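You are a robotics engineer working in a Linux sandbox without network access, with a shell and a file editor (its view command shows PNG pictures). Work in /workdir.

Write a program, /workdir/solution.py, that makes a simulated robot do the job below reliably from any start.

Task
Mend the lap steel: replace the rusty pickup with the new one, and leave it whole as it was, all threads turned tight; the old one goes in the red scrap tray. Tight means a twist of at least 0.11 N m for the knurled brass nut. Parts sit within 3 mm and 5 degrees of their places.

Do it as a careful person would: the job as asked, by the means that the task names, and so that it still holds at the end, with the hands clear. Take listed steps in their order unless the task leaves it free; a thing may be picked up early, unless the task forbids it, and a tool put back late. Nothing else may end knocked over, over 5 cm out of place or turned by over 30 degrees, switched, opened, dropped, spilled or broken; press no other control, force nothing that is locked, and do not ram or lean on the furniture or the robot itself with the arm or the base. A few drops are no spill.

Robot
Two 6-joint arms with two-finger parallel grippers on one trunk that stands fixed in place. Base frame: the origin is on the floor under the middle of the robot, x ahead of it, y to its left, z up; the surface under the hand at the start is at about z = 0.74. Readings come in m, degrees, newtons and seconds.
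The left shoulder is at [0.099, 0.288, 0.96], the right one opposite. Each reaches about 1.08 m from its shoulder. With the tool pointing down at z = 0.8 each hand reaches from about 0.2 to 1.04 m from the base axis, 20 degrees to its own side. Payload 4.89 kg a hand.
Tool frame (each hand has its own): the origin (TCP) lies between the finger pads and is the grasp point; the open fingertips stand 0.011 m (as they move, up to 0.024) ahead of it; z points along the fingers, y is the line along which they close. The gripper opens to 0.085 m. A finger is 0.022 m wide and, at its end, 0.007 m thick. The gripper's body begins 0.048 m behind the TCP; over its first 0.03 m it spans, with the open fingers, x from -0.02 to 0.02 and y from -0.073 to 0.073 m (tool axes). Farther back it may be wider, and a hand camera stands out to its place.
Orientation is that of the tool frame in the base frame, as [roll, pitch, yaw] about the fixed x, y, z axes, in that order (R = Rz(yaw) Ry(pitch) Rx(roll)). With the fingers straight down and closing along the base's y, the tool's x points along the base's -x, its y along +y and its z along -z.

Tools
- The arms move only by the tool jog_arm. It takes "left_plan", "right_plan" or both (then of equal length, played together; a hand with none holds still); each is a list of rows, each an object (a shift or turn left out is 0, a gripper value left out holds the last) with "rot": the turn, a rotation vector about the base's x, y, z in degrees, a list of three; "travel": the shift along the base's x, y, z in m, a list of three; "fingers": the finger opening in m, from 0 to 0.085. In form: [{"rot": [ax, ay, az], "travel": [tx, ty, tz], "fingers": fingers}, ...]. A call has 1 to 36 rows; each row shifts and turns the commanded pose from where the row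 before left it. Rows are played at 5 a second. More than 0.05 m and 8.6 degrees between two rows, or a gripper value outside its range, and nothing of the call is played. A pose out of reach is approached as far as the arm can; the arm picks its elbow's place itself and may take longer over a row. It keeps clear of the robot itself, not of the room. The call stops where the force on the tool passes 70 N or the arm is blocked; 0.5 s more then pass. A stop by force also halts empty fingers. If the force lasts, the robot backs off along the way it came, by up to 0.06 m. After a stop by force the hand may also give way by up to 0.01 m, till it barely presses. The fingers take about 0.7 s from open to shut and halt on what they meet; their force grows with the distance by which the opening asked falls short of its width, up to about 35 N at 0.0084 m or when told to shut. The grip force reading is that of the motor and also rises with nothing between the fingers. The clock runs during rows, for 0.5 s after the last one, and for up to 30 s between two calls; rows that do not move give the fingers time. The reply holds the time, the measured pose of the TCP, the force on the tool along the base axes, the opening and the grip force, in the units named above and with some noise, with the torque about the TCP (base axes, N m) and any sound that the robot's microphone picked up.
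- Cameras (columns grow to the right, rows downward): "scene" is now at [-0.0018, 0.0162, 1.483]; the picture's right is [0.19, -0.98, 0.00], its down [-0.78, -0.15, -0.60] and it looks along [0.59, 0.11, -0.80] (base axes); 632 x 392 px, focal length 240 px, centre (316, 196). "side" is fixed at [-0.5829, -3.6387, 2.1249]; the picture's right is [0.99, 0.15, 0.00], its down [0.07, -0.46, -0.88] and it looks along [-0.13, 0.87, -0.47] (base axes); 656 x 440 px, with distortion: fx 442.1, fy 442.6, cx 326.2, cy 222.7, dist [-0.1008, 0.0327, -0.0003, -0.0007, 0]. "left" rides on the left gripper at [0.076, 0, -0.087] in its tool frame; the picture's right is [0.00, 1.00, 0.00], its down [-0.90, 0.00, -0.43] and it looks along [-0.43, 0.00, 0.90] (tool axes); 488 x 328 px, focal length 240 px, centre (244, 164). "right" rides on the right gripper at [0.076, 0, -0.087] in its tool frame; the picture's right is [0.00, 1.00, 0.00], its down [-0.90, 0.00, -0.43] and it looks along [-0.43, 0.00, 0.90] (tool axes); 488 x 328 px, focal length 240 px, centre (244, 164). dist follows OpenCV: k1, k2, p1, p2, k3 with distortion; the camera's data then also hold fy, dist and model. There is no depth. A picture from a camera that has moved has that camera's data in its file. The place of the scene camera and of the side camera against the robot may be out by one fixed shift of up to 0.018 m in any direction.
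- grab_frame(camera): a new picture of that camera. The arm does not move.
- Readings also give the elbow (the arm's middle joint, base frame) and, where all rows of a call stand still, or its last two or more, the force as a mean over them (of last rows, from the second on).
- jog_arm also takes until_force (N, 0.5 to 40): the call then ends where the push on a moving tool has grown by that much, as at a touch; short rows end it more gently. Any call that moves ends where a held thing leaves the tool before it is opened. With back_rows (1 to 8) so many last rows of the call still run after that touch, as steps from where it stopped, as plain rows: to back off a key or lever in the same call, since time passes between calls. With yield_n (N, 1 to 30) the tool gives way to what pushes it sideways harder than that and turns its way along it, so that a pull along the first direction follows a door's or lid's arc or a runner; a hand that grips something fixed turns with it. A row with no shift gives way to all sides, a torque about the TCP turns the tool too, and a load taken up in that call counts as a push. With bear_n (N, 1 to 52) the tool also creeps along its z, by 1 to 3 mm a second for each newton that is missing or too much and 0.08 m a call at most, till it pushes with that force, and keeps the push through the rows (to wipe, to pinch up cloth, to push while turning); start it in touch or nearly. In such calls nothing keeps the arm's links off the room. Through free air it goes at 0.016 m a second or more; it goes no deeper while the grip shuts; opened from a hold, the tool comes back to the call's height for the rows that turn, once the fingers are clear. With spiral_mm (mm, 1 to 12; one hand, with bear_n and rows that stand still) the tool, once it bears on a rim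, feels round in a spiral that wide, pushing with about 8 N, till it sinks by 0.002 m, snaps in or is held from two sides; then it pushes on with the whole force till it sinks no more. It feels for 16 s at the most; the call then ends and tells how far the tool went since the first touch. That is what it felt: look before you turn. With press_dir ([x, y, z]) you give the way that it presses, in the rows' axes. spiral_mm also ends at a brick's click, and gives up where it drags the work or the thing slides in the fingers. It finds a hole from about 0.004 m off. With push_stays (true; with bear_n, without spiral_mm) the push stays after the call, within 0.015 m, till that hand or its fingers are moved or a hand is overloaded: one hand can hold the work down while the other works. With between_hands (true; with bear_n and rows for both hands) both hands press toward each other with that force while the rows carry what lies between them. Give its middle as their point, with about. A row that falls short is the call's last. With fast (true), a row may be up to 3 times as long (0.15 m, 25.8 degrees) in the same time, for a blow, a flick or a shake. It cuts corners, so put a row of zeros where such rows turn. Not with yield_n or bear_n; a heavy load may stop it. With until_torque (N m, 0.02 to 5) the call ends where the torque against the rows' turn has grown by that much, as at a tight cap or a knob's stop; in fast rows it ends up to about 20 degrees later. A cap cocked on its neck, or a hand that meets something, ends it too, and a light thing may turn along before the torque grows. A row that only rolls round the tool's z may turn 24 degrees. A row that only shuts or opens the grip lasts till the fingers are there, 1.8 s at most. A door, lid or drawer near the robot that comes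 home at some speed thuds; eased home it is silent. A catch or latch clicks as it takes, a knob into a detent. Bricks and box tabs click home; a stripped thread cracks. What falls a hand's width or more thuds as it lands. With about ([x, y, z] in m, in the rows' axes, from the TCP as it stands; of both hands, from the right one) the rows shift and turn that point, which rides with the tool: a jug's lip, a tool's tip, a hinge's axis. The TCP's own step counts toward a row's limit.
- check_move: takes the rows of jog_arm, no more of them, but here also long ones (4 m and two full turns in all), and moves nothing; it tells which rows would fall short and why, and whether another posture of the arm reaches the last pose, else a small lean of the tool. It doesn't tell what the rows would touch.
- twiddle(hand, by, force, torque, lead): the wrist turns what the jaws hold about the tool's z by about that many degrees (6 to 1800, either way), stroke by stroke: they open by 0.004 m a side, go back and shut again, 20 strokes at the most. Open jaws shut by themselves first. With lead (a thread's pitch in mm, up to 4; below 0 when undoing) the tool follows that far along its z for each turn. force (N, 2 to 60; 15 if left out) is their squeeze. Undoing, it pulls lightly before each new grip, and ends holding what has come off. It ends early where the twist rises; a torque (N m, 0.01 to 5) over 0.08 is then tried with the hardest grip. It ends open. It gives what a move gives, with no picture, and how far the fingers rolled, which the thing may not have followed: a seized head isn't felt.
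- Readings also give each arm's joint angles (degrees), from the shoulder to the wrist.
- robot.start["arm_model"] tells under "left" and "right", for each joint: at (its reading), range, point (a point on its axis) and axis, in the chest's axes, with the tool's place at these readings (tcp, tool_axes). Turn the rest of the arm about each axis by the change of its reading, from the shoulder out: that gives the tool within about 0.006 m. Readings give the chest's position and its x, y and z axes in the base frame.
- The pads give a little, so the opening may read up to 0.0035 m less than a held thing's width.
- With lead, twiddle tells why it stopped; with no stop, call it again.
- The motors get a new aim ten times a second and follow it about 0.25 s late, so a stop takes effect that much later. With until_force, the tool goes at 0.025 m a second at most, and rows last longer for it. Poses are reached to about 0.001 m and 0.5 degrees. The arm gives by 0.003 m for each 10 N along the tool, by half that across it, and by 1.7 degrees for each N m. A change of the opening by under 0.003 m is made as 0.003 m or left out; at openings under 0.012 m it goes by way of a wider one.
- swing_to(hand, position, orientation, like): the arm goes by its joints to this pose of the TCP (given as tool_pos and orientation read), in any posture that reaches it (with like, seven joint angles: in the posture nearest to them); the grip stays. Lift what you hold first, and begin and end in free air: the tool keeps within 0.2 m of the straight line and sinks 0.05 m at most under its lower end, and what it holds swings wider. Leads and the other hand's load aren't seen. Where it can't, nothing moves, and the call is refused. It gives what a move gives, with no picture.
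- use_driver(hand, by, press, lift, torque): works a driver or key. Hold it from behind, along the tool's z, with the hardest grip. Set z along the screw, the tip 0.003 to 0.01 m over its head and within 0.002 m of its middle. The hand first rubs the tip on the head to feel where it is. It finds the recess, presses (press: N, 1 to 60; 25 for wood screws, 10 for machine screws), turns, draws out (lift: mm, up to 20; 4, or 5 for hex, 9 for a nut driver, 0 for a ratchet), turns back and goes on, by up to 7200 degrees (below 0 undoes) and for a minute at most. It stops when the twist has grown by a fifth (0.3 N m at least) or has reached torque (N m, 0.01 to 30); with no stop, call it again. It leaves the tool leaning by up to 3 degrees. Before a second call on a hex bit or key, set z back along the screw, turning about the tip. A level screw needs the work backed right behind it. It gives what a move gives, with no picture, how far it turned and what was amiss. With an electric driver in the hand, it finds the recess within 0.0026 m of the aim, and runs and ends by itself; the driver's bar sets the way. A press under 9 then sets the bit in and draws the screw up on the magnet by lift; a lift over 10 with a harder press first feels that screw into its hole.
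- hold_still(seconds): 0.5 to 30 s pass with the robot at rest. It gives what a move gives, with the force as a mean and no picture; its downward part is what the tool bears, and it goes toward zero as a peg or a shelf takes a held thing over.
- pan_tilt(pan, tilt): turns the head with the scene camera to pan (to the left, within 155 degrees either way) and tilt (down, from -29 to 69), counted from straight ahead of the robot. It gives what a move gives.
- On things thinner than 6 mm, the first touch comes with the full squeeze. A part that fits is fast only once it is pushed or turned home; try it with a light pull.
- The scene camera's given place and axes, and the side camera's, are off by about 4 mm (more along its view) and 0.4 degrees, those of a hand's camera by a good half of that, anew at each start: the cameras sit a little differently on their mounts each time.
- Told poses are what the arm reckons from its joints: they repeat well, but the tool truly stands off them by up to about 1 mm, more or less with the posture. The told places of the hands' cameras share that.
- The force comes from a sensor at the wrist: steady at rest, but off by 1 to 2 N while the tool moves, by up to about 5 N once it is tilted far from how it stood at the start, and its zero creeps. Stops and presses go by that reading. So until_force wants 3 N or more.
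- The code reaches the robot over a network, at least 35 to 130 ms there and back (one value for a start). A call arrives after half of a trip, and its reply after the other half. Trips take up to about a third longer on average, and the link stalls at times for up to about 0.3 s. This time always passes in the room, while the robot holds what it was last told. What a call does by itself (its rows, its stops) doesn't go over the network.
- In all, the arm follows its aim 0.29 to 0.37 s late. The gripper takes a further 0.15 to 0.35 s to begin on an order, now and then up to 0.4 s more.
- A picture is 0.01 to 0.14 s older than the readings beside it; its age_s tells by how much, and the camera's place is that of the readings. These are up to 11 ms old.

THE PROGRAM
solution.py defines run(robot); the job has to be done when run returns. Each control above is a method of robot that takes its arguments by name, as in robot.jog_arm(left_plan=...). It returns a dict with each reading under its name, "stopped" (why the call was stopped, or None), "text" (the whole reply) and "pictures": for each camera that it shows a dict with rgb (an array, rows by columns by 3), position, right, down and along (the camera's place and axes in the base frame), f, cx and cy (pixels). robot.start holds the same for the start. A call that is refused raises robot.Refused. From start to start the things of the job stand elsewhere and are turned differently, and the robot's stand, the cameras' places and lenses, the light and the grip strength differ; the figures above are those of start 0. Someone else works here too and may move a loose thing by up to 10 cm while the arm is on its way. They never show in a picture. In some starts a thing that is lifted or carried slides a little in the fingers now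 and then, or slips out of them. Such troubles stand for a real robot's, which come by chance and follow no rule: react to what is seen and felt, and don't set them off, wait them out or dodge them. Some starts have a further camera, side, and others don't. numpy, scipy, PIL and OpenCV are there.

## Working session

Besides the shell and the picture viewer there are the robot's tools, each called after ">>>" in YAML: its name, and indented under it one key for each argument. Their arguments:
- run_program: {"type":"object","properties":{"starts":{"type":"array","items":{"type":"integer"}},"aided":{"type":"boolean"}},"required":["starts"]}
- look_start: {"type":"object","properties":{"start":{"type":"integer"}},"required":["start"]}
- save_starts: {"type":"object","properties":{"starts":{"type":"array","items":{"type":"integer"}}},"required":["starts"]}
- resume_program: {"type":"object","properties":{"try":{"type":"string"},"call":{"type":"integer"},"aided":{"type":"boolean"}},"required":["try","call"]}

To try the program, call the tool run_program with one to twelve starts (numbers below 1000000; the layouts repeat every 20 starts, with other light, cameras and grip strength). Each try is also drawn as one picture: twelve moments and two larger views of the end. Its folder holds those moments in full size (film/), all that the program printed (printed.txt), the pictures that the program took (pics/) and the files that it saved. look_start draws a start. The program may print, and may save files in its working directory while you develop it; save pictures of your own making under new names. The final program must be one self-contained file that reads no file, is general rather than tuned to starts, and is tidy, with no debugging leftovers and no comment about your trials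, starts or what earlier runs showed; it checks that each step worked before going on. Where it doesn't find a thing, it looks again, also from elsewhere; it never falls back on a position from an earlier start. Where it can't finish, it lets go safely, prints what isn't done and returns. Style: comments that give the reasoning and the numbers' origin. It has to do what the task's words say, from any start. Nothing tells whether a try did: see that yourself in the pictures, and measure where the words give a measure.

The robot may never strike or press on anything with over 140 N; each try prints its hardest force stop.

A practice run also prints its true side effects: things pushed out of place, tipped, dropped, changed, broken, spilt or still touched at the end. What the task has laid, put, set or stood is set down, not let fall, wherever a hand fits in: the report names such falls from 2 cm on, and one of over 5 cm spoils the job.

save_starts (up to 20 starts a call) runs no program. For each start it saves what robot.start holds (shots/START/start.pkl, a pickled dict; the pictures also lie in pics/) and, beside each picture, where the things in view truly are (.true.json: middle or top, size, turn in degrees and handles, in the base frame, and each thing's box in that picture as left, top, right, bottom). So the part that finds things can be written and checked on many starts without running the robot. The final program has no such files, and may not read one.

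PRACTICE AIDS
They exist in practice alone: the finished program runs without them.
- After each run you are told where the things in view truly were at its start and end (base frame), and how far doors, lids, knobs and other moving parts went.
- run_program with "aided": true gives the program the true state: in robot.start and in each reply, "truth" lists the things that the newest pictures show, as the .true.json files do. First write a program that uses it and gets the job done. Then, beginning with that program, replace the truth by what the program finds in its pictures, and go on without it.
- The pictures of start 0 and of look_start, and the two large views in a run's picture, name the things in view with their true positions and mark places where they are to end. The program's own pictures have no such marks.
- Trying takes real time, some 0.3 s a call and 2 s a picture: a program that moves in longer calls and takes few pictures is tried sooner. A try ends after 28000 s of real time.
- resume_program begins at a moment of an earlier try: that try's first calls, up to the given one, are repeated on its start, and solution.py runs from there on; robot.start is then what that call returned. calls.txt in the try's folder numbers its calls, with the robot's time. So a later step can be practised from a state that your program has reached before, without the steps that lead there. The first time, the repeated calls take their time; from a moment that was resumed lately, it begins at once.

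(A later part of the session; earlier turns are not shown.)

```bash
cd /workdir && ls && cat build.sh && wc -l src/* && cat src/0_head.py src/a_geometry.py src/b_shapes.py
```

```text
build.sh
dev
pics
runs
shots
solution.py
src
start0
view
#!/bin/sh
cd /workdir; cat src/[0a-f]_*.py > solution.py
[ "$1" = dbg ] && cat dev/debug.py $2 >> solution.py
python -c "import solution"; rm -rf __pycache__; wc -l solution.py
    9 src/0_head.py
  137 src/a_geometry.py
  142 src/b_shapes.py
  159 src/c_view.py
  103 src/d_find.py
  160 src/d_tumbled.py
   90 src/e_arm.py
  596 src/f_job.py
 1396 total
"""Mend the lap steel: swap its rusty pickup for the new one.

The pickup lies in a pocket under a hand rest. The rest sits on two posts and is held by one
knurled nut. So nut and rest come off and wait on the table, the pickups are swapped, and rest
and nut go back on. The left hand does all of it.

The head camera only tells roughly where to go. Each pose that is acted on comes from fitting
the thing's edges to a fresh picture of the hand camera, and each part is let down by touch.
"""
from contextlib import suppress
from copy import copy
from dataclasses import dataclass
from itertools import repeat

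import cv2
import numpy as np
from numpy.linalg import inv, norm
from scipy.ndimage import grey_dilation
from scipy.spatial.transform import Rotation

MM = 0.001


# ---------------------------------------------------------------------------
# Poses (4 x 4 matrices; m and degrees)
# ---------------------------------------------------------------------------

def frame(position=(0, 0, 0), roll=0.0, pitch=0.0, yaw=0.0):
    pose = np.eye(4)
    pose[:3, :3] = Rotation.from_euler("xyz", [roll, pitch, yaw], degrees=True).as_matrix()
    pose[:3, 3] = position
    return pose


def hand_down(position, yaw=0.0, lean=0.0, roll=0.0):
    """A tool pose with the fingers down. At yaw 0 the camera is on the robot's side; a lean raises it."""
    return frame(position, roll, lean, yaw) @ frame(roll=180, yaw=180)


def nudged(pose, change):
    """The pose shifted (mm) and turned (degrees) along its own six axes."""
    return pose @ frame(np.multiply(change[:3], MM), *change[3:])


def raised(pose, height):
    return frame((0, 0, height)) @ pose


def apply(pose, points):
    return np.asarray(points) @ pose[:3, :3].T + pose[:3, 3]


def place_of(pose):
    return pose[:3, 3].copy()


def yaw_of(pose):
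    """The heading of the y axis, so that it also serves for a hand that points down."""
    return np.degrees(np.arctan2(-pose[0, 1], pose[1, 1]))


def heading_of(pose):
    """The heading of the x axis: that of a long part, however it has rolled."""
    return np.degrees(np.arctan2(pose[1, 0], pose[0, 0]))


def tilt_of(pose):
    return np.degrees(np.arccos(np.clip(pose[2, 2], -1, 1)))


def turn_between(start, goal):
    return Rotation.from_matrix(goal[:3, :3] @ start[:3, :3].T).as_rotvec(degrees=True)


def wrapped(angle, period=360):
    return (angle + period / 2) % period - period / 2


# ---------------------------------------------------------------------------
# What the things look like
# ---------------------------------------------------------------------------
# A shape is a table of points on its edges. Beside its place, each row holds the edge's
# direction, the way out of the face that it bounds, whether that face is the brighter side (1),
# the darker (-1) or either (0), and the normals of the two faces that meet in it. An edge
# counts where just one of them is turned to the camera; a mark on a face has only that one.
POINT, ALONG, OUT, FACE, OTHER_FACE = (slice(k, k + 3) for k in range(0, 15, 3))
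BRIGHT = 15
UP, DOWN = np.array([0, 0, 1]), np.array([0, 0, -1])


def edge_rows(points_mm, along, out, bright, face, other_face):
    rows = np.zeros((len(points_mm), 16))
    rows[:, POINT], rows[:, ALONG], rows[:, OUT] = points_mm * MM, along, out
    rows[:, BRIGHT], rows[:, FACE], rows[:, OTHER_FACE] = bright, face, other_face
    return rows


def line(start, end, out, count, bright=0, face=UP, other_face=0):
    way = np.subtract(end, start)
    share = (np.arange(count)[:, None] + 0.5) / count
    return edge_rows(start + share * way, way / norm(way), out, bright, face, other_face)


def circle(middle, radius, count, bright=0, face=UP, rim=False):
    angle = (np.arange(count) + 0.5) * 2 * np.pi / count
    out = np.c_[np.cos(angle), np.sin(angle), np.zeros(count)]
    return edge_rows(middle + radius * out, np.cross(UP, out), out, bright, face, out * rim)


def facing(edges, eye):
    """Which edges can show from an eye (or from each of many), given in the shape's own axes."""
    face, other = ((eye @ edges[:, which].T - np.sum(edges[:, POINT] * edges[:, which], axis=1))
                   / norm(eye, axis=-1, keepdims=True) for which in (FACE, OTHER_FACE))
    return (face * other <= 0) & (np.maximum(face, other) > 0) & (abs(face - other) > 0.2)  # not when grazed


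def oblong(length, width, radius, middle=(0, 0)):
    """An outline with rounded corners."""
    angle = (np.arange(16) + 0.5) * np.pi / 8
    out = np.c_[np.cos(angle), np.sin(angle)] / np.cos(angle[0])
    return middle + radius * out + np.sign(out) * (length / 2 - radius, width / 2 - radius)


def prism(outline, height):
    """All that can bound an upright prism in a picture, from any side; the origin is its middle."""
    corners, half = np.c_[outline, np.zeros(len(outline))], UP * height / 2
    ways = np.roll(corners, -1, axis=0) - corners
    outs = np.cross(ways, UP) / norm(ways, axis=1, keepdims=True)
    edges = []
    for corner, way, out, out_before in zip(corners, ways, outs, np.roll(outs, 1, axis=0)):
        edges.append(line(corner - half, corner + half, out, 4, 0, out, out_before))
        edges += [line(corner + s * half, corner + way + s * half, out, int(norm(way) / 6) + 1, 0, s * UP, out)
                  for s in (-1, 1)]
    return np.vstack(edges)


def rectangle(half_x, half_y, z, corner, count):
    """The straight sides of a level rectangle with rounded corners."""
    x, y = half_x - corner, half_y - corner
    sides = []
    for s in (-1, 1):
        sides.append(line((-x, s * half_y, z), (x, s * half_y, z), (0, s, 0), count))
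        sides.append(line((s * half_x, -y, z), (s * half_x, y, z), (s, 0, 0), 8))
    return np.vstack(sides)


# All measures of shapes are in mm. They are the things' own dimensions, taken from
# calibrated hand camera pictures to about 0.2 mm; none says where a thing stands.

def guitar_edges():
    """Origin on the table under the pocket; x across from stud to pin, y toward the bridge."""
    edges = [line((-36, 75.8, 38.8), (36, 75.8, 38.8), (0, 1, 0), 16),              # bridge plate
             line((-25, -74.4, 36.5), (25, -74.4, 36.5), (0, 1, 0), 10, -1)]        # fretboard's end
    edges += [circle((10.38 * (k - 2.5), 68.05, 38.8), 1.2, 8, -1) for k in range(6)]    # string holes
    for s in (-1, 1):
        edges += [line((37.7 * s, 58, 38.8), (37.7 * s, 74, 38.8), (s, 0, 0), 6),          # plate's ends
                  line((27.1 * s, -76, 36.5), (27.1 * s, -160, 36.5), (s, 0, 0), 24, -1),  # fretboard's sides
                  circle((49.9 * s, -57.8, 46.8), 10, 24, 1)]                              # knobs
        for y in (-87.8, -96.0, -105.3, -114.8, -124.7, -135.5, -146.5, -158.8):           # frets
            edges.append(line((-32, y + 1.1 * s, 37.65), (32, y + 1.1 * s, 37.65), (0, s, 0), 2, 1))
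    return np.vstack(edges)


def guitar_outline():
    """The blue top: round the body, and from the head in and round the black fretboard."""
    y = np.array([119, 100, 80, 20, -60, -180, -280, -400, -480, -540])
    half_width = np.array([15, 57, 71, 78, 72, 46, 35, 32, 37, 20])
    half = np.r_[np.c_[half_width, y], [(0, -540), (0, -430), (27, -430), (27, -75)]]
    return np.r_[half, half[::-1] * [-1, 1]]


def pad_edges():
    """The finger pads in the tool's frame, with the gripper wide open."""
    edges = []
    for s in (-1, 1):
        edges += [line((11, 44 * s, 7.6), (11, 48.5 * s, 7.6), (0, 0, 1), 6, -1),
                  line((11, 45 * s, -26.2), (11, 48.5 * s, -26.2), (0, 0, -1), 5, 1),
                  line((11, 49.25 * s, 6), (11, 49.25 * s, -25), (0, s, 0), 10),
                  line((11, 44.05 * s, 6), (11, 44.05 * s, -25), (0, -s, 0), 10, 1),
                  line((7, 42.6 * s, 11), (-7, 42.6 * s, 11), (0, -s, 0), 8, -1),
                  line((-11, 42.75 * s, 6), (-11, 42.75 * s, -22), (0, -s, 0), 12, -1)]
    edges = np.vstack(edges)
    edges[:, FACE] = (1, 0, 0)      # the camera's side
    return edges


# The origin of a loose thing is the middle of its underside, and x runs along it.

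def poles(z, bright=0):
    return np.vstack([circle((10 * (k - 2.5), 0, z), 2.25, 8, bright) for k in range(6)])


def pickup_edges(poles_bright):
    return np.vstack([rectangle(34.75, 16.95, 21.2, 7, 18), poles(21.8, poles_bright)])


def pickup_shell(poles_bright):
    return np.vstack([prism(oblong(70, 34, 7), 21.5), poles(11, poles_bright)])


def rest_holes(z, face=UP):
    return np.vstack([circle((57.85 * s, 0, z), 3.1, 20, face=face) for s in (-1, 1)])


def rest_edges():
    return np.vstack([rectangle(69.45, 10.9, 9.25, 5, 30), rest_holes(9.35)])


def rest_shell():
    """A 2 mm plate on two flanges. Its chrome mirrors what it lies on, so each face is listed with its own rim."""
    edges = [rectangle(69.45, 10.9, 4.5, 5, 16), rest_holes(4.6), rest_holes(2.75, DOWN)]
    for s in (-1, 1):
        side = (0, s, 0)
        edges.append(line((70 * s, -6, 2.75), (70 * s, 6, 2.75), (s, 0, 0), 8, face=DOWN))
        edges += [line((-64, y * s, -4.75), (64, y * s, -4.75), side, 12, face=DOWN) for y in (9, 11)]
        edges += [line((-64, 11 * s, z), (64, 11 * s, z), UP, 12, face=side) for z in (-4.75, 4.75)]
        edges += [line((x, 11 * s, -4), (x, 11 * s, 2), (1, 0, 0), 4, face=side) for x in (-65, 65)]
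    return np.vstack(edges)


def nut_edges():
    """The far side of its top, the near side of its top and of its foot, and the hole."""
    return np.vstack([circle((0, 0, 9.5), 9.85, 40, rim=True), circle((0, 0, 10.5), 10.1, 20, 0, DOWN, rim=True),
                      circle((0, 0, 0), 9.8, 40, 0, DOWN, rim=True), circle((0, 0, 9.65), 3.35, 16, -1)])


def nut_shell():
    return np.vstack([prism(oblong(20, 20, 10), 10), *(circle(5 * face, 3.35, 12, -1, face) for face in (UP, DOWN))])


def points_within(outline, least, most, count=120):
    """About count points, spread evenly, that lie least to most mm inside an outline (below 0: outside)."""
    contour = outline.astype(np.float32)
    low, high = outline.min(0) + least, outline.max(0) - least
    grid = np.stack(np.meshgrid(*np.linspace(low, high, 61).T), axis=-1).reshape(-1, 2)
    chosen = np.array([p for p in grid if least <= cv2.pointPolygonTest(contour, tuple(p), True) <= most])
    chosen = chosen[np.linspace(0, len(chosen) - 1, count).astype(int)]
    return np.c_[chosen * MM, np.zeros(count)]


# A colour is a range of log(red / green) and one of log(green / blue). Both are counted
# from the wood of the table in the same picture, which takes out the light and the cast.
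WOOD = ((-0.08, 0.08), (-0.08, 0.12))
BLUE = ((-0.6, -0.1), (-0.85, -0.35))
RED = ((0.25, 1.5), (-0.35, 0.1))
RUST = ((0.3, 0.75), (0.12, 0.65))
BRASS = ((0.0, 0.4), (0.3, 1.8))
PALE = ((-0.2, 0.08), (-0.38, -0.07))


@dataclass(eq=False)
class Thing:
    name: str
    edges: np.ndarray
    outline: np.ndarray     # mm, from above
    height: float
    colour: tuple
    period: float           # the turn after which it looks the same; 0 for a round thing
    seat: tuple = None      # where it belongs, in the guitar's frame
    hold: float = None      # the TCP's height over its underside when it is gripped
    shell: np.ndarray = None    # its edges from all sides, about its very middle
    details: tuple = ()     # outlines within its own that stand higher or lower, each with its height

    def __post_init__(self):
        self.length, self.width = np.ptp(self.outline, axis=0) * MM
        self.middle = frame((0, 0, self.height / 2))
        self.face = points_within(self.outline, 1.5, np.inf) + [0, 0, self.height]
        gap = 0.7 * self.height / MM    # seen at a slant, its sides show about this far out
        self.around = points_within(self.outline, -gap - 8, -gap) + [0, 0, self.height]


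GUITAR = Thing("lap steel", guitar_edges(), guitar_outline(), 0.037, BLUE, 360, details=(
    (oblong(56, 360, 1, (0, -253)), 0.038), (oblong(71, 35, 7), 0.026),             # fretboard, pocket
    (oblong(76, 27, 1, (0, 62.5)), 0.039), (oblong(70, 8, 1, (0, 56)), 0.048),      # bridge: plate and bar
    *((oblong(20, 20, 10, (50 * s, -58)), 0.047) for s in (-1, 1)),                 # knobs
    *((oblong(12, 12, 6, (58 * s, 0)), 0.061) for s in (-1, 1))))                   # posts
TRAY = Thing("scrap tray", rectangle(75, 55, 27, 16, 16), oblong(150, 110, 14), 0.027, RED, 180,
             details=((oblong(140, 100, 10), 0.004),))
# Shut fingertips reach 24 mm past the TCP. The holds keep them 2 to 3 mm over what nut
# and rest lie on, and 3 mm over the body beside a pickup, whose pocket is 10 mm deep.
NUT = Thing("brass nut", nut_edges(), oblong(20, 20, 10), 0.010, BRASS, 0, (-0.058, 0, 0.061), 0.027, nut_shell())
REST = Thing("hand rest", rest_edges(), oblong(140, 22, 5), 0.0095, PALE, 180, (0, 0, 0.051), 0.026, rest_shell())
OLD = Thing("rusty pickup", pickup_edges(1), oblong(70, 34, 7), 0.0215, RUST, 180, (0, 0, 0.026), 0.036, pickup_shell(1))
NEW = Thing("new pickup", pickup_edges(-1), oblong(70, 34, 7), 0.0215, PALE, 180, (0, 0, 0.026), 0.036, pickup_shell(-1))
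PADS = pad_edges()
BODY_TOP, TRAY_FLOOR = 0.036, 0.004     # over the table
```

```bash
cd /workdir && cat src/c_view.py src/d_find.py
```

```text
# ---------------------------------------------------------------------------
# Pictures
# ---------------------------------------------------------------------------

WIDE = 0.085    # the gripper's full opening


def fingertip_reach(opening):
    """How far the fingertips stand ahead of the TCP; they swing forward as they shut."""
    return np.interp(opening, [0.02, 0.034, 0.045, 0.06, 0.085], [0.0244, 0.0232, 0.0219, 0.0191, 0.0112])


def hue(rgb):
    """log(red / green) and log(green / blue); the 8 added keeps the grain of dark pixels small."""
    return -np.diff(np.log(np.maximum(rgb, 0) + 8), axis=-1)


def edginess(image):
    """For eight directions, how clearly each pixel lies on an edge across that direction (up to 1)."""
    down_rows, down_columns = np.gradient(image, axis=(0, 1))
    contrast = np.float32([norm(down_rows * np.cos(a) + down_columns * np.sin(a), axis=2)
                           for a in np.arange(8) * np.pi / 8])
    crosswise = np.roll(contrast, 4, axis=0)
    return (contrast - crosswise) / (contrast + crosswise + 6)


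def direction_of(down_rows, down_columns):
    return np.round(np.arctan2(down_columns, down_rows) * 8 / np.pi).astype(int) % 8


class View:
    """A picture with its camera's pose; for the hand camera, with the tool's pose and opening too."""

    def __init__(self, picture, tool=None, opening=None, mount=None):
        self.image = cv2.GaussianBlur(picture["rgb"].astype(np.float32), (0, 0), 0.6)
        self.focal = picture["f"]
        self.centre = np.array([picture["cx"], picture["cy"]]) - 0.5    # told from the first pixel's corner
        self.tool, self.opening = tool, opening
        self.camera = frame(picture["position"])
        axes = np.transpose([picture["right"], picture["down"], picture["along"]])
        self.camera[:3, :3] = Rotation.from_matrix(axes).as_matrix()
        if mount is not None:
            self.camera = tool @ mount
        # Of the light, nearly grey surfaces (walls, paper, table) the table is the yellowest.
        patches = cv2.resize(self.image, None, fx=0.125, fy=0.125, interpolation=cv2.INTER_AREA)
        hues = hue(patches)
        greyish = (patches.mean(2) > 60) & np.all((hues > (-0.1, -0.05)) & (hues < (0.22, 0.42)), axis=2)
        hues = hues[greyish] if greyish.any() else hues.reshape(-1, 2)
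        self.wood = np.median(hues[hues[:, 1] >= np.percentile(hues[:, 1], 70)], axis=0)

    def unmasked(self):
        """The same view with the gripper not left out: for the pads, and for what is between them."""
        view = copy(self)
        view.opening = None
        return view

    def pixels(self, points):
        """Where points given in the camera's axes show."""
        return self.centre + self.focal * points[..., :2] / np.maximum(points[..., 2:], MM)

    def sample(self, pixels):
        return cv2.remap(self.image, np.clip(pixels, -9, 9999).astype(np.float32), None, cv2.INTER_CUBIC,
                         borderMode=cv2.BORDER_REPLICATE)

    def has_colour(self, rgb, colour):
        low, high = np.transpose(colour) + self.wood
        return np.all((hue(rgb) > low) & (hue(rgb) < high), axis=-1) & (rgb.max(-1) > 30)

    def shows(self, pixels):
        """Whether pixels lie in the picture and clear of the gripper."""
        height, width = self.image.shape[:2]
        u, v = pixels[..., 0], pixels[..., 1]
        free = (u > 3) & (u < width - 4) & (v > 3) & (v < height - 4)
        if self.opening is None:
            return free
        tool_to_camera = inv(self.camera) @ self.tool
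        for side in (-1, 1):
            # A finger hides what lies outside its pad and below its tip. Past the pad
            # (35 px) its links fall away toward the picture's corner, 1 px in 3.
            tip = [(x, side * self.opening / 2, fingertip_reach(self.opening)) for x in (0.011, -0.011)]
            near, far = self.pixels(apply(tool_to_camera, tip))
            outward = side * (u - far[0])
            free &= (outward < -2) | (v < near[1] - 3 + np.maximum(outward - 35, 0) / 3)
        return free & (v < height - 22)     # the palm fills the last rows

    def find_edges(self, pose, edges, reach):
        """Look across each edge of a shape, up to reach pixels, for that edge in the picture.

        The pose is given in the camera's axes. Returns the spots found, the directions
        looked along, a weight for each (0: no edge there) and which edges are in view.
        """
        points = apply(pose, edges[:, POINT])
        spots = self.pixels(points)
        along = self.pixels(points + 0.1 * MM * edges[:, ALONG] @ pose[:3, :3].T) - spots
        along /= norm(along, axis=1, keepdims=True) + 1e-9
        out = edges[:, OUT] @ pose[:3, :3].T
        across = along[:, ::-1] * [-1, 1]
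        across *= np.sign(np.sum((self.pixels(points + 0.1 * MM * out) - spots) * across, 1, keepdims=True))
        in_view = self.shows(spots) & facing(edges, place_of(inv(pose)))

        steps = np.arange(-reach - 1, reach + 1.25, 0.5)
        track = spots[:, None] + steps[:, None] * across[:, None]
        colours = np.mean([self.sample(track + k * along[:, None]) for k in (-1, 0, 1)], axis=0)
        drop = colours[:, :-2] - colours[:, 2:]
        contrast = np.sqrt(np.mean(drop ** 2, axis=2))
        before, here, after = contrast[:, :-2], contrast[:, 1:-1], contrast[:, 2:]
        is_edge = (here >= before) & (here > after) & (drop.mean(2)[:, 1:-1] * edges[:, [BRIGHT]] >= 0)
        is_edge &= here > 2.5       # grey levels a pixel; the grain of the pictures stays under it
        merit = is_edge * here * np.exp(-(steps[2:-2] / reach) ** 2)
        best = np.arange(len(edges)), merit.argmax(1)
        # The top of a parabola through three samples places the edge between them.
        bend = np.minimum(before[best] - 2 * here[best] + after[best], -1e-6)
        offset = is_edge[best] * (steps[2:-2][best[1]] + 0.25 * (before[best] - after[best]) / bend)
        weight = in_view * is_edge[best] * np.minimum(here[best] / 12, 1)
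        return spots + offset[:, None] * across, across, weight, in_view

    def from_above(self, middle, z, cells, step):
        """The level plane at height z as a map (rows along x), and where it is in view."""
        offsets = np.arange(-cells, cells + 1) * step
        x, y = np.meshgrid(middle[0] + offsets, middle[1] + offsets, indexing="ij")
        pixels = self.pixels(apply(inv(self.camera), np.dstack([x, y, np.full_like(x, z)])))
        return self.sample(pixels), self.shows(pixels)


def refine(layout, spread):
    """Adjust some unknowns till shapes lie on their edges in the pictures.

    layout(unknowns) lists (view, pose in the camera's axes, edges); spread is how far each
    unknown is expected to be from zero. Edges are sought anew in each round, within a
    shrinking reach, and those that disagree with the rest count for less. Returns the
    unknowns and, for each entry of the layout, the share of its edges found within a pixel.
    """
    unknowns = np.zeros(len(spread))
    stiffness = np.asarray(spread, float) ** -2

    def misses(values):
        return [np.sum((view.pixels(apply(pose, edges[:, POINT])) - spots) * across, axis=1)
                for (view, pose, edges), (spots, across, _, _) in zip(layout(values), found)]

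    for reach in (6, 4, 3, 2, 2):
        found = [view.find_edges(pose, edges, reach) for view, pose, edges in layout(unknowns)]
        trust = np.concatenate([weight for _, _, weight, _ in found]) / (0.3 * reach) ** 2
        miss = np.concatenate(misses(unknowns))
        slope = np.array([np.concatenate(misses(unknowns + 0.01 * unit)) - miss
                          for unit in np.eye(len(spread))]) / 0.01
        change = np.zeros(len(spread))
        for tolerance in (1.0, 0.5, 0.25, 0.2):
            weight = trust / (1 + ((miss + change @ slope) / (tolerance * reach)) ** 2)
            change = -np.linalg.solve(slope * weight @ slope.T + np.diag(stiffness),
                                      slope * weight @ miss + stiffness * unknowns)
        unknowns = unknowns + change
    shares = []
    for (_, pose, edges), miss, (_, _, weight, in_view) in zip(layout(unknowns), misses(unknowns), found):
        # Half a shape is easily mimicked, so at least 80 % of what could show has to be answered for.
        could_show = max(facing(edges, place_of(inv(pose))).sum(), 1)
        shares.append(np.sum((weight > 0) & (abs(miss) < 1)) / max(in_view.sum(), 0.8 * could_show))
    return unknowns, shares


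# How far a pose is expected to be from its first guess: x, y, z in mm, then roll, pitch, yaw.
LYING = (5, 5, 0.3, 0.02, 0.02, 4)      # flat on a surface of known height
LEVEL = (5, 5, 4, 0.02, 0.02, 4)        # flat, at a height not so well known
GRIPPED = (1, 0.5, 4, 0.02, 0.02, 0.5)  # centred and squared by the pads, but free to slide down
ASKEW = (3, 3, 4, 1, 5, 2)              # propped up on something, or pivoted in the fingers
TUMBLED = (3, 3, 3, 8, 4, 4)            # any way up, and seen from several sides
SURE = 0.62     # share of edges; a thing in view has about 0.9, a look-alike 0.55 or less


def fit(view, thing, guess, spread):
    """The thing's pose near a guess, and the share of its edges that bear it out (0 in a wrong colour)."""
    to_camera = inv(view.camera)
    change, (share,) = refine(lambda x: [(view, to_camera @ nudged(guess, x), thing.edges)], spread)
    pose = nudged(guess, change)
    face = view.pixels(apply(to_camera @ pose, thing.face))
    in_view = view.shows(face)
    coloured = view.has_colour(view.sample(face[None])[0], thing.colour) & in_view
    return pose, share * (coloured.sum() > 0.25 * in_view.sum())


def best_of(results):
    return max(results, key=lambda result: result[1], default=(None, 0))


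def best_fit(view, thing, guesses, spread):
    """The pose that the picture bears out best, or None if it bears out none."""
    pose, share = best_of(fit(view, thing, guess, spread) for guess in guesses)
    # One picture tells a height only to 1 or 2 % of its distance, and a tilt to 2 degrees.
    # So a part counts as propped up or tilted only where that fits clearly better.
    if thing.seat is not None and 0.3 < share < 0.85:
        other, its_share = fit(view, thing, pose, LEVEL)
        if its_share > share + 0.1:
            pose, share = other, its_share
        other, its_share = best_of(fit(view, thing, nudged(pose, (0, 0, lift, 0, pitch)), ASKEW)
                                   for pitch in (-12, -6, 6, 12) for lift in (0, 5))
        if thing.period and its_share > share + 0.1 and tilt_of(inv(pose) @ other) > 3:
            pose, share = other, its_share
    return pose if share >= SURE else None


def likely_poses(view, thing, middle, radius, step=0.002, yaws=None, least=0.5):
    """Slide and turn the thing over a map of the level surface round middle; return the best places.

    A place scores up to 1 for the thing's colour on its face but not around it,
    and up to 1 for edges that run the right way.
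    """
    cells, margin = int(radius / step) + 1, int(norm(thing.around[:, :2], axis=1).max() / step) + 2
    top, in_view = view.from_above(middle, middle[2] + thing.height, cells + margin, step)
    top = cv2.GaussianBlur(top, (0, 0), 0.8)
    coloured = (view.has_colour(top, thing.colour) & in_view).astype(np.float32)
    edges = in_view * edginess(top)
    size = 2 * cells + 1

    def mean_at(maps, points):
        corners = np.round(points[:, :2] / step).astype(int) + margin
        return sum(m[i:i + size, j:j + size] for m, (i, j) in zip(maps, corners)) / len(points)

    yaws = np.arange(0, max(thing.period, 1), 3) if yaws is None else yaws
    scores = []
    for yaw in yaws:
        turn = frame(yaw=yaw)
        out = apply(turn, thing.edges[:, OUT])
        ways = direction_of(out[:, 0], out[:, 1])
        scores.append(mean_at([edges[way] for way in ways], apply(turn, thing.edges[:, POINT]))
                      + mean_at(repeat(coloured), apply(turn, thing.face))
                      - mean_at(repeat(coloured), apply(turn, thing.around)))
    scores, poses = np.array(scores), []
    while len(poses) < 4 and scores.max() > least:
        k, i, j = np.unravel_index(scores.argmax(), scores.shape)
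        poses.append(frame(middle + np.array([i - cells, j - cells, 0]) * step, yaw=yaws[k]))
        scores[:, max(i - 4, 0):i + 5, max(j - 4, 0):j + 5] = 0
    return poses


def calibrate(views, guitar):
    """Find how the hand camera truly sits on the gripper, and the guitar's pose with it.

    The told mount is off by up to 5 mm, and the parts fit within 0.6 mm. The open pads
    show where the camera is on the hand; the guitar, seen from several sides, how it is turned.
    Returns mount, guitar pose and the smaller of the two shares of edges found.
    """
    told = inv(views[0].tool) @ views[0].camera
    whole = [view.unmasked() for view in views]

    def pads(mount):
        return [(view, inv(mount), PADS) for view in whole]

    def both(x):
        moved = nudged(mount, x[:6])
        return pads(moved) + [(view, inv(view.tool @ moved) @ nudged(guitar, x[6:]), GUITAR.edges)
                              for view in views]

    def from_pads(guess):
        shift, shares = refine(lambda x: pads(nudged(guess, x)), (3, 3, 3))
        return nudged(guess, shift), np.mean(shares)

    # The pads' edges lie close together, so begin from several sides and keep the best.
    mount, _ = best_of(from_pads(nudged(told, (x, y, 0))) for x in (-3, 0, 3) for y in (-3, 0, 3))
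    change, shares = refine(both, (2, 2, 2, 0.3, 0.3, 0.3, 5, 5, 3, 0.05, 0.05, 2))
    return (nudged(mount, change[:6]), nudged(guitar, change[6:]),
            min(np.mean(shares[:len(views)]), np.mean(shares[len(views):])))
```

```bash
cd /workdir && cat src/d_tumbled.py src/e_arm.py
```

```text
# ---------------------------------------------------------------------------
# Parts that have tumbled
# ---------------------------------------------------------------------------

class Relief:
    """How high the table and the known things on it stand, on a grid of 1 mm."""
    CORNER, SIZE = np.array([0, -0.7]), np.array([1100, 1500])      # all that the hand can reach

    def __init__(self, table, places):
        self.table = table
        self.heights = np.full(self.SIZE, table, np.float32)
        for thing, pose in sorted(places.items(), key=lambda item: item[1][2, 3]):
            for outline, height in ((thing.outline, thing.height), *thing.details):
                cells = self.cells(apply(pose, np.c_[outline * MM, np.zeros(len(outline))]))
                cv2.fillPoly(self.heights, [cells[:, ::-1].copy()], pose[2, 3] + height)

    def cells(self, points):
        return np.clip(np.round((points[..., :2] - self.CORNER) / MM), 0, self.SIZE - 1).astype(np.int32)

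    def under(self, points):
        cells = self.cells(points)
        return self.heights[cells[..., 0], cells[..., 1]]

    def buries(self, points):
        """The share of the points that would lie inside something."""
        return np.mean(points[..., 2] < self.under(points), axis=-1)

    def room_round(self, place):
        """How far it is from a place to the nearest thing, seen from above."""
        return norm(np.argwhere(self.heights > self.table + MM) - self.cells(place), axis=1).min() * MM

    def levelled(self, part, pose):
        """On even ground a part can't lie slightly tilted; take that much out of a measured pose."""
        middle = pose @ part.middle
        ground = self.under(apply(middle, 0.8 * part.shell[:, POINT]))
        if np.ptp(ground) > MM or abs(pose[2, 3] - ground[0]) > 0.003 or tilt_of(pose) > 18:
            return pose
        return frame((*middle[:2, 3], ground[0]), yaw=heading_of(pose))


class Evidence:
    """What one picture says for a part, laid out so that thousands of poses can be rated at once."""

    def __init__(self, view, part):
        self.view, self.shell = view, part.shell
        rows, columns = np.indices(view.image.shape[:2])
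        in_view = view.shows(np.dstack([columns, rows]))
        self.coloured = in_view & view.has_colour(view.image, part.colour)
        self.edges = in_view * edginess(view.image)

    def cells(self, points):
        u, v = np.moveaxis(np.round(self.view.pixels(points)).astype(int), -1, 0)
        return np.clip(v, 0, self.coloured.shape[0] - 1), np.clip(u, 0, self.coloured.shape[1] - 1)

    def is_coloured(self, points):
        return self.coloured[self.cells(apply(inv(self.view.camera), points))]

    def rate(self, turns, middles, slack):
        """For each pose, how well the picture's edges run along the part's, give or take slack pixels."""
        turns = self.view.camera[:3, :3].T @ turns
        middles = apply(inv(self.view.camera), middles)
        pose, row = np.nonzero(facing(self.shell, -np.einsum("nij,ni->nj", turns, middles)))
        points = (turns @ self.shell[:, POINT].T)[pose, :, row] + middles[pose]
        across = np.cross(points, (turns @ self.shell[:, ALONG].T)[pose, :, row])
        edges = grey_dilation(self.edges, (1, 2 * slack + 1, 2 * slack + 1))
        found = edges[(direction_of(across[:, 1], across[:, 0]), *self.cells(points))]
        return np.bincount(pose, found, len(turns)) / np.maximum(np.bincount(pose, None, len(turns)), 30)


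def roughly_where(evidence, part, relief):
    """The pose of the part's middle that suits some pictures best, any way up; None if its colour is nowhere.

    Poses are strewn wherever two pictures show its colour. The best ones breed,
    with smaller changes and less slack in each round.
    """
    random = np.random.default_rng(0)
    spots = place_of(evidence[0].view.tool) + random.uniform(-0.18, 0.18, (300000, 3))
    spots[:, 2] = relief.under(spots) + part.height / 2 + random.uniform(0, 0.04, len(spots))
    spots = spots[sum(each.is_coloured(spots) for each in evidence) >= 2]
    if not len(spots):
        return None
    # Rows of x, y, z, roll, pitch, yaw. Leaning from the table onto the guitar gives a pitch of up to 30 degrees.
    poses = np.c_[random.choice(spots, 20000), random.uniform(-1, 1, (20000, 3)) ** [1, 3, 1] * [180, 35, 90]]
    levers = np.array([part.width / 3, part.length / 2, part.length / 2])
    for slack in (4, 3, 3, 2, 2, 1, 1, 1, 0, 0):
        turns = Rotation.from_euler("xyz", poses[:, 3:], degrees=True).as_matrix()
        inside = 0.7 * part.shell[::5, POINT] @ turns.transpose(0, 2, 1) + poses[:, None, :3]
        rating = np.mean([each.rate(turns, poses[:, :3], slack) + 0.3 * each.is_coloured(inside).mean(1)
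                          for each in evidence], axis=0) - relief.buries(inside)
        best = poses[np.argsort(-rating)[:60]]
        poses = np.repeat(best, 50, axis=0)
        steps = (slack + 0.5) * MM * np.r_[1, 1, 1, np.degrees(1 / levers)]
        poses += random.normal(0, steps, poses.shape) * (random.random(poses.shape) < 0.5)
        poses[:, 3] += 180 * (random.random(len(poses)) < 0.2)
    return frame(best[0, :3], *best[0, 3:])


def search(views, part, relief, top):
    """Find a part that may lie any way up in pictures from several sides; top is where its top faced last.

    Returns its pose and the share of its edges that bear it out.
    """
    evidence = [Evidence(view, part) for view in views]
    rough = roughly_where(evidence, part, relief)
    # A drawing on the leaflet can have a pickup's outline and colour, but that colour goes on all round it.
    if rough is None or np.mean([each.is_coloured(apply(rough, 1.5 * part.shell[:, POINT])) for each in evidence]) > 0.85:
        return None, 0

    def fitted(guess):
        change, shares = refine(lambda x: [(view, inv(view.camera) @ nudged(guess, x), part.shell) for view in views],
                                TUMBLED)
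        return nudged(guess, change), np.array(shares)

    def merit(middle, shares):
        # Each edge found speaks for a pose and each one missing against it. Where that can't tell
        # top from bottom, as with the nut, the way that it faced last decides.
        counts = facing(part.shell, apply(inv(middle), [place_of(view.camera) for view in views])).sum(1)
        buried = relief.buries(apply(raised(middle, 0.002), 0.9 * part.shell[:, POINT]))
        return counts @ (2 * shares - 1) + 10 * middle[:3, 2] @ top - 1000 * buried

    # Turned over, a part may have its middle or its top face where the rough pose has them.
    guesses = [rough, *(nudged(rough, (0, 0, shift, 180)) for shift in (0, 0.8 * part.height / MM))]
    middle, shares = max(map(fitted, guesses), key=lambda result: merit(*result))
    return middle @ inv(part.middle), shares.mean()


@dataclass
class Grasp:
    tool: np.ndarray
    opening: float
    depth: float    # how far the fingertips get down the part's sides
    plain: bool     # across its middle, as it is held for fitting


def best_grasp(part, pose, relief):
    """The way to take a part from above that gets the fingers farthest down beside it."""
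    middle = pose @ part.middle
    points = apply(middle, part.shell[:, POINT])
    is_round = not part.period and abs(pose[2, 2]) > 0.9
    turns = (0, 30, -30, 60, -60, 90) if is_round else (0, 90)
    choices = []
    for turn, shift, gap in product(turns, np.linspace(-0.3, 0.3, 7) * part.length, (0.007, 0.003)):
        hand = frame(place_of(middle), yaw=turn if is_round else wrapped(heading_of(pose) + turn, 180))
        hand = hand @ frame((shift, 0, 0))
        local = apply(inv(hand), points)
        between = local[abs(local[:, 0]) < 0.012]       # a finger is 22 mm wide ...
        (_, left, bottom), (_, right, top) = between.min(0), between.max(0)
        opening = right - left + 2 * gap
        along, out = np.mgrid[-0.013:0.0131:0.002, 0.002:gap + 0.0091:0.002].reshape(2, -1)     # ... and 7 mm thick
        ground = relief.under(apply(hand, np.r_[np.c_[along, left - out, 0 * out], np.c_[along, right + out, 0 * out]]))
        tips = max(ground.max() - hand[2, 3], bottom, top - 0.02) + 0.0025
        place = apply(hand, (0, (left + right) / 2, tips + fingertip_reach(right - left)))
        grasp = Grasp(hand_down(place, yaw_of(hand)), opening, top - tips, abs(shift) < MM and (is_round or not turn))
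        # 7 mm of depth is enough. Beyond that, the plainest grasp with the widest gap wins.
        merit = min(grasp.depth, 0.007) + 0.1 * (grasp.depth + gap - abs(shift)) - abs(turn) * 1e-5
        if opening <= WIDE:
            choices.append((grasp, merit))
    return best_of(choices)[0]


# ---------------------------------------------------------------------------
# The arm
# ---------------------------------------------------------------------------

def tips_at(place, yaw, lean, opening):
    """The tool pose that has the middle between the fingertips at a place."""
    return hand_down(place, yaw, lean) @ frame((0, 0, -fingertip_reach(opening)))


class Arm:
    def __init__(self, robot, side):
        self.robot, self.side, self.reply = robot, side, robot.start

    def reading(self, name):
        return self.reply[f"{self.side}_{name}"]

    @property
    def pose(self):
        return frame(self.reading("tool_pos"), *self.reading("orientation"))

    @property
    def opening(self):
        return self.reading("width")

    def jog(self, rows, **options):
        """Play rows, 36 to a call. Returns why they were stopped, or None."""
        for first in range(0, len(rows), 36):
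            self.reply = self.robot.jog_arm(**{f"{self.side}_plan": rows[first:first + 36]}, **options)
            if self.reply["stopped"]:
                return self.reply["stopped"]
        return None

    def move(self, goal, fingers=None, step=0.04, **options):
        """Go straight to a pose, by at most step a row."""
        start = self.pose
        spin = wrapped(yaw_of(goal) - yaw_of(start))
        if abs(self.reading("joint angles")[-1] + spin) > 180:
            spin -= np.copysign(360, spin)      # the wrist ends at 175 degrees: go the other way round
        lean = turn_between(frame(yaw=spin) @ start, goal)
        shift = place_of(goal) - place_of(start)
        count = int(max(norm(shift) / step, (abs(spin) + norm(lean)) / 8)) + 1
        shares = np.linspace(0, 1, count + 1)[:, None]
        turned = (Rotation.from_rotvec(shares * lean, degrees=True)
                  * Rotation.from_rotvec(shares * [0, 0, spin], degrees=True))
        turns = (turned[1:] * turned[:-1].inv()).as_rotvec(degrees=True)
        shifts = np.diff(np.round(shares * shift, 4), axis=0)     # rows count in tenths of a mm
        rows = [{"travel": s.tolist(), "rot": t.tolist()} for s, t in zip(shifts, turns)]
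        if fingers is not None:
            rows[0]["fingers"] = float(fingers)
        return self.jog(rows, **options)

    def move_exactly(self, goal):
        """Move, then make up what is missing; the arm aims in steps of 1 mm and half a degree."""
        self.move(goal)
        for _ in range(2):
            shift = np.round(place_of(goal) - place_of(self.pose), 3)
            turn = np.round(2 * turn_between(self.pose, goal)) / 2
            if not shift.any() and not turn.any():
                break
            self.move(frame(place_of(self.pose) + shift, *turn) @ frame(-place_of(self.pose)) @ self.pose)

    def touch_down(self, depth):
        """Sink by up to depth, at 5 mm a second, till something bears. Returns whether it did."""
        return self.move(raised(self.pose, -depth), step=MM, until_force=4) is not None

    def grip(self, opening):
        self.jog([{"fingers": float(opening)}])

    def let_go(self):
        """Open by 6 mm a side and draw the fingers out along their length."""
        self.grip(min(self.opening + 0.012, WIDE))
        self.move(self.pose @ frame((0, 0, -0.03)), step=0.01)

    def set_down(self, depth):
        self.touch_down(depth)
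        self.let_go()

    def wait(self, seconds):
        self.reply = self.robot.hold_still(seconds=seconds)

    def twiddle(self, **options):
        self.reply = self.robot.twiddle(hand=self.side, **options)
        return self.reply["stopped"]

    @property
    def twist(self):
        """The torque about the vertical; in touch, a reading scatters by 0.03 N m."""
        return self.reading("wrist_torque")[2]
```

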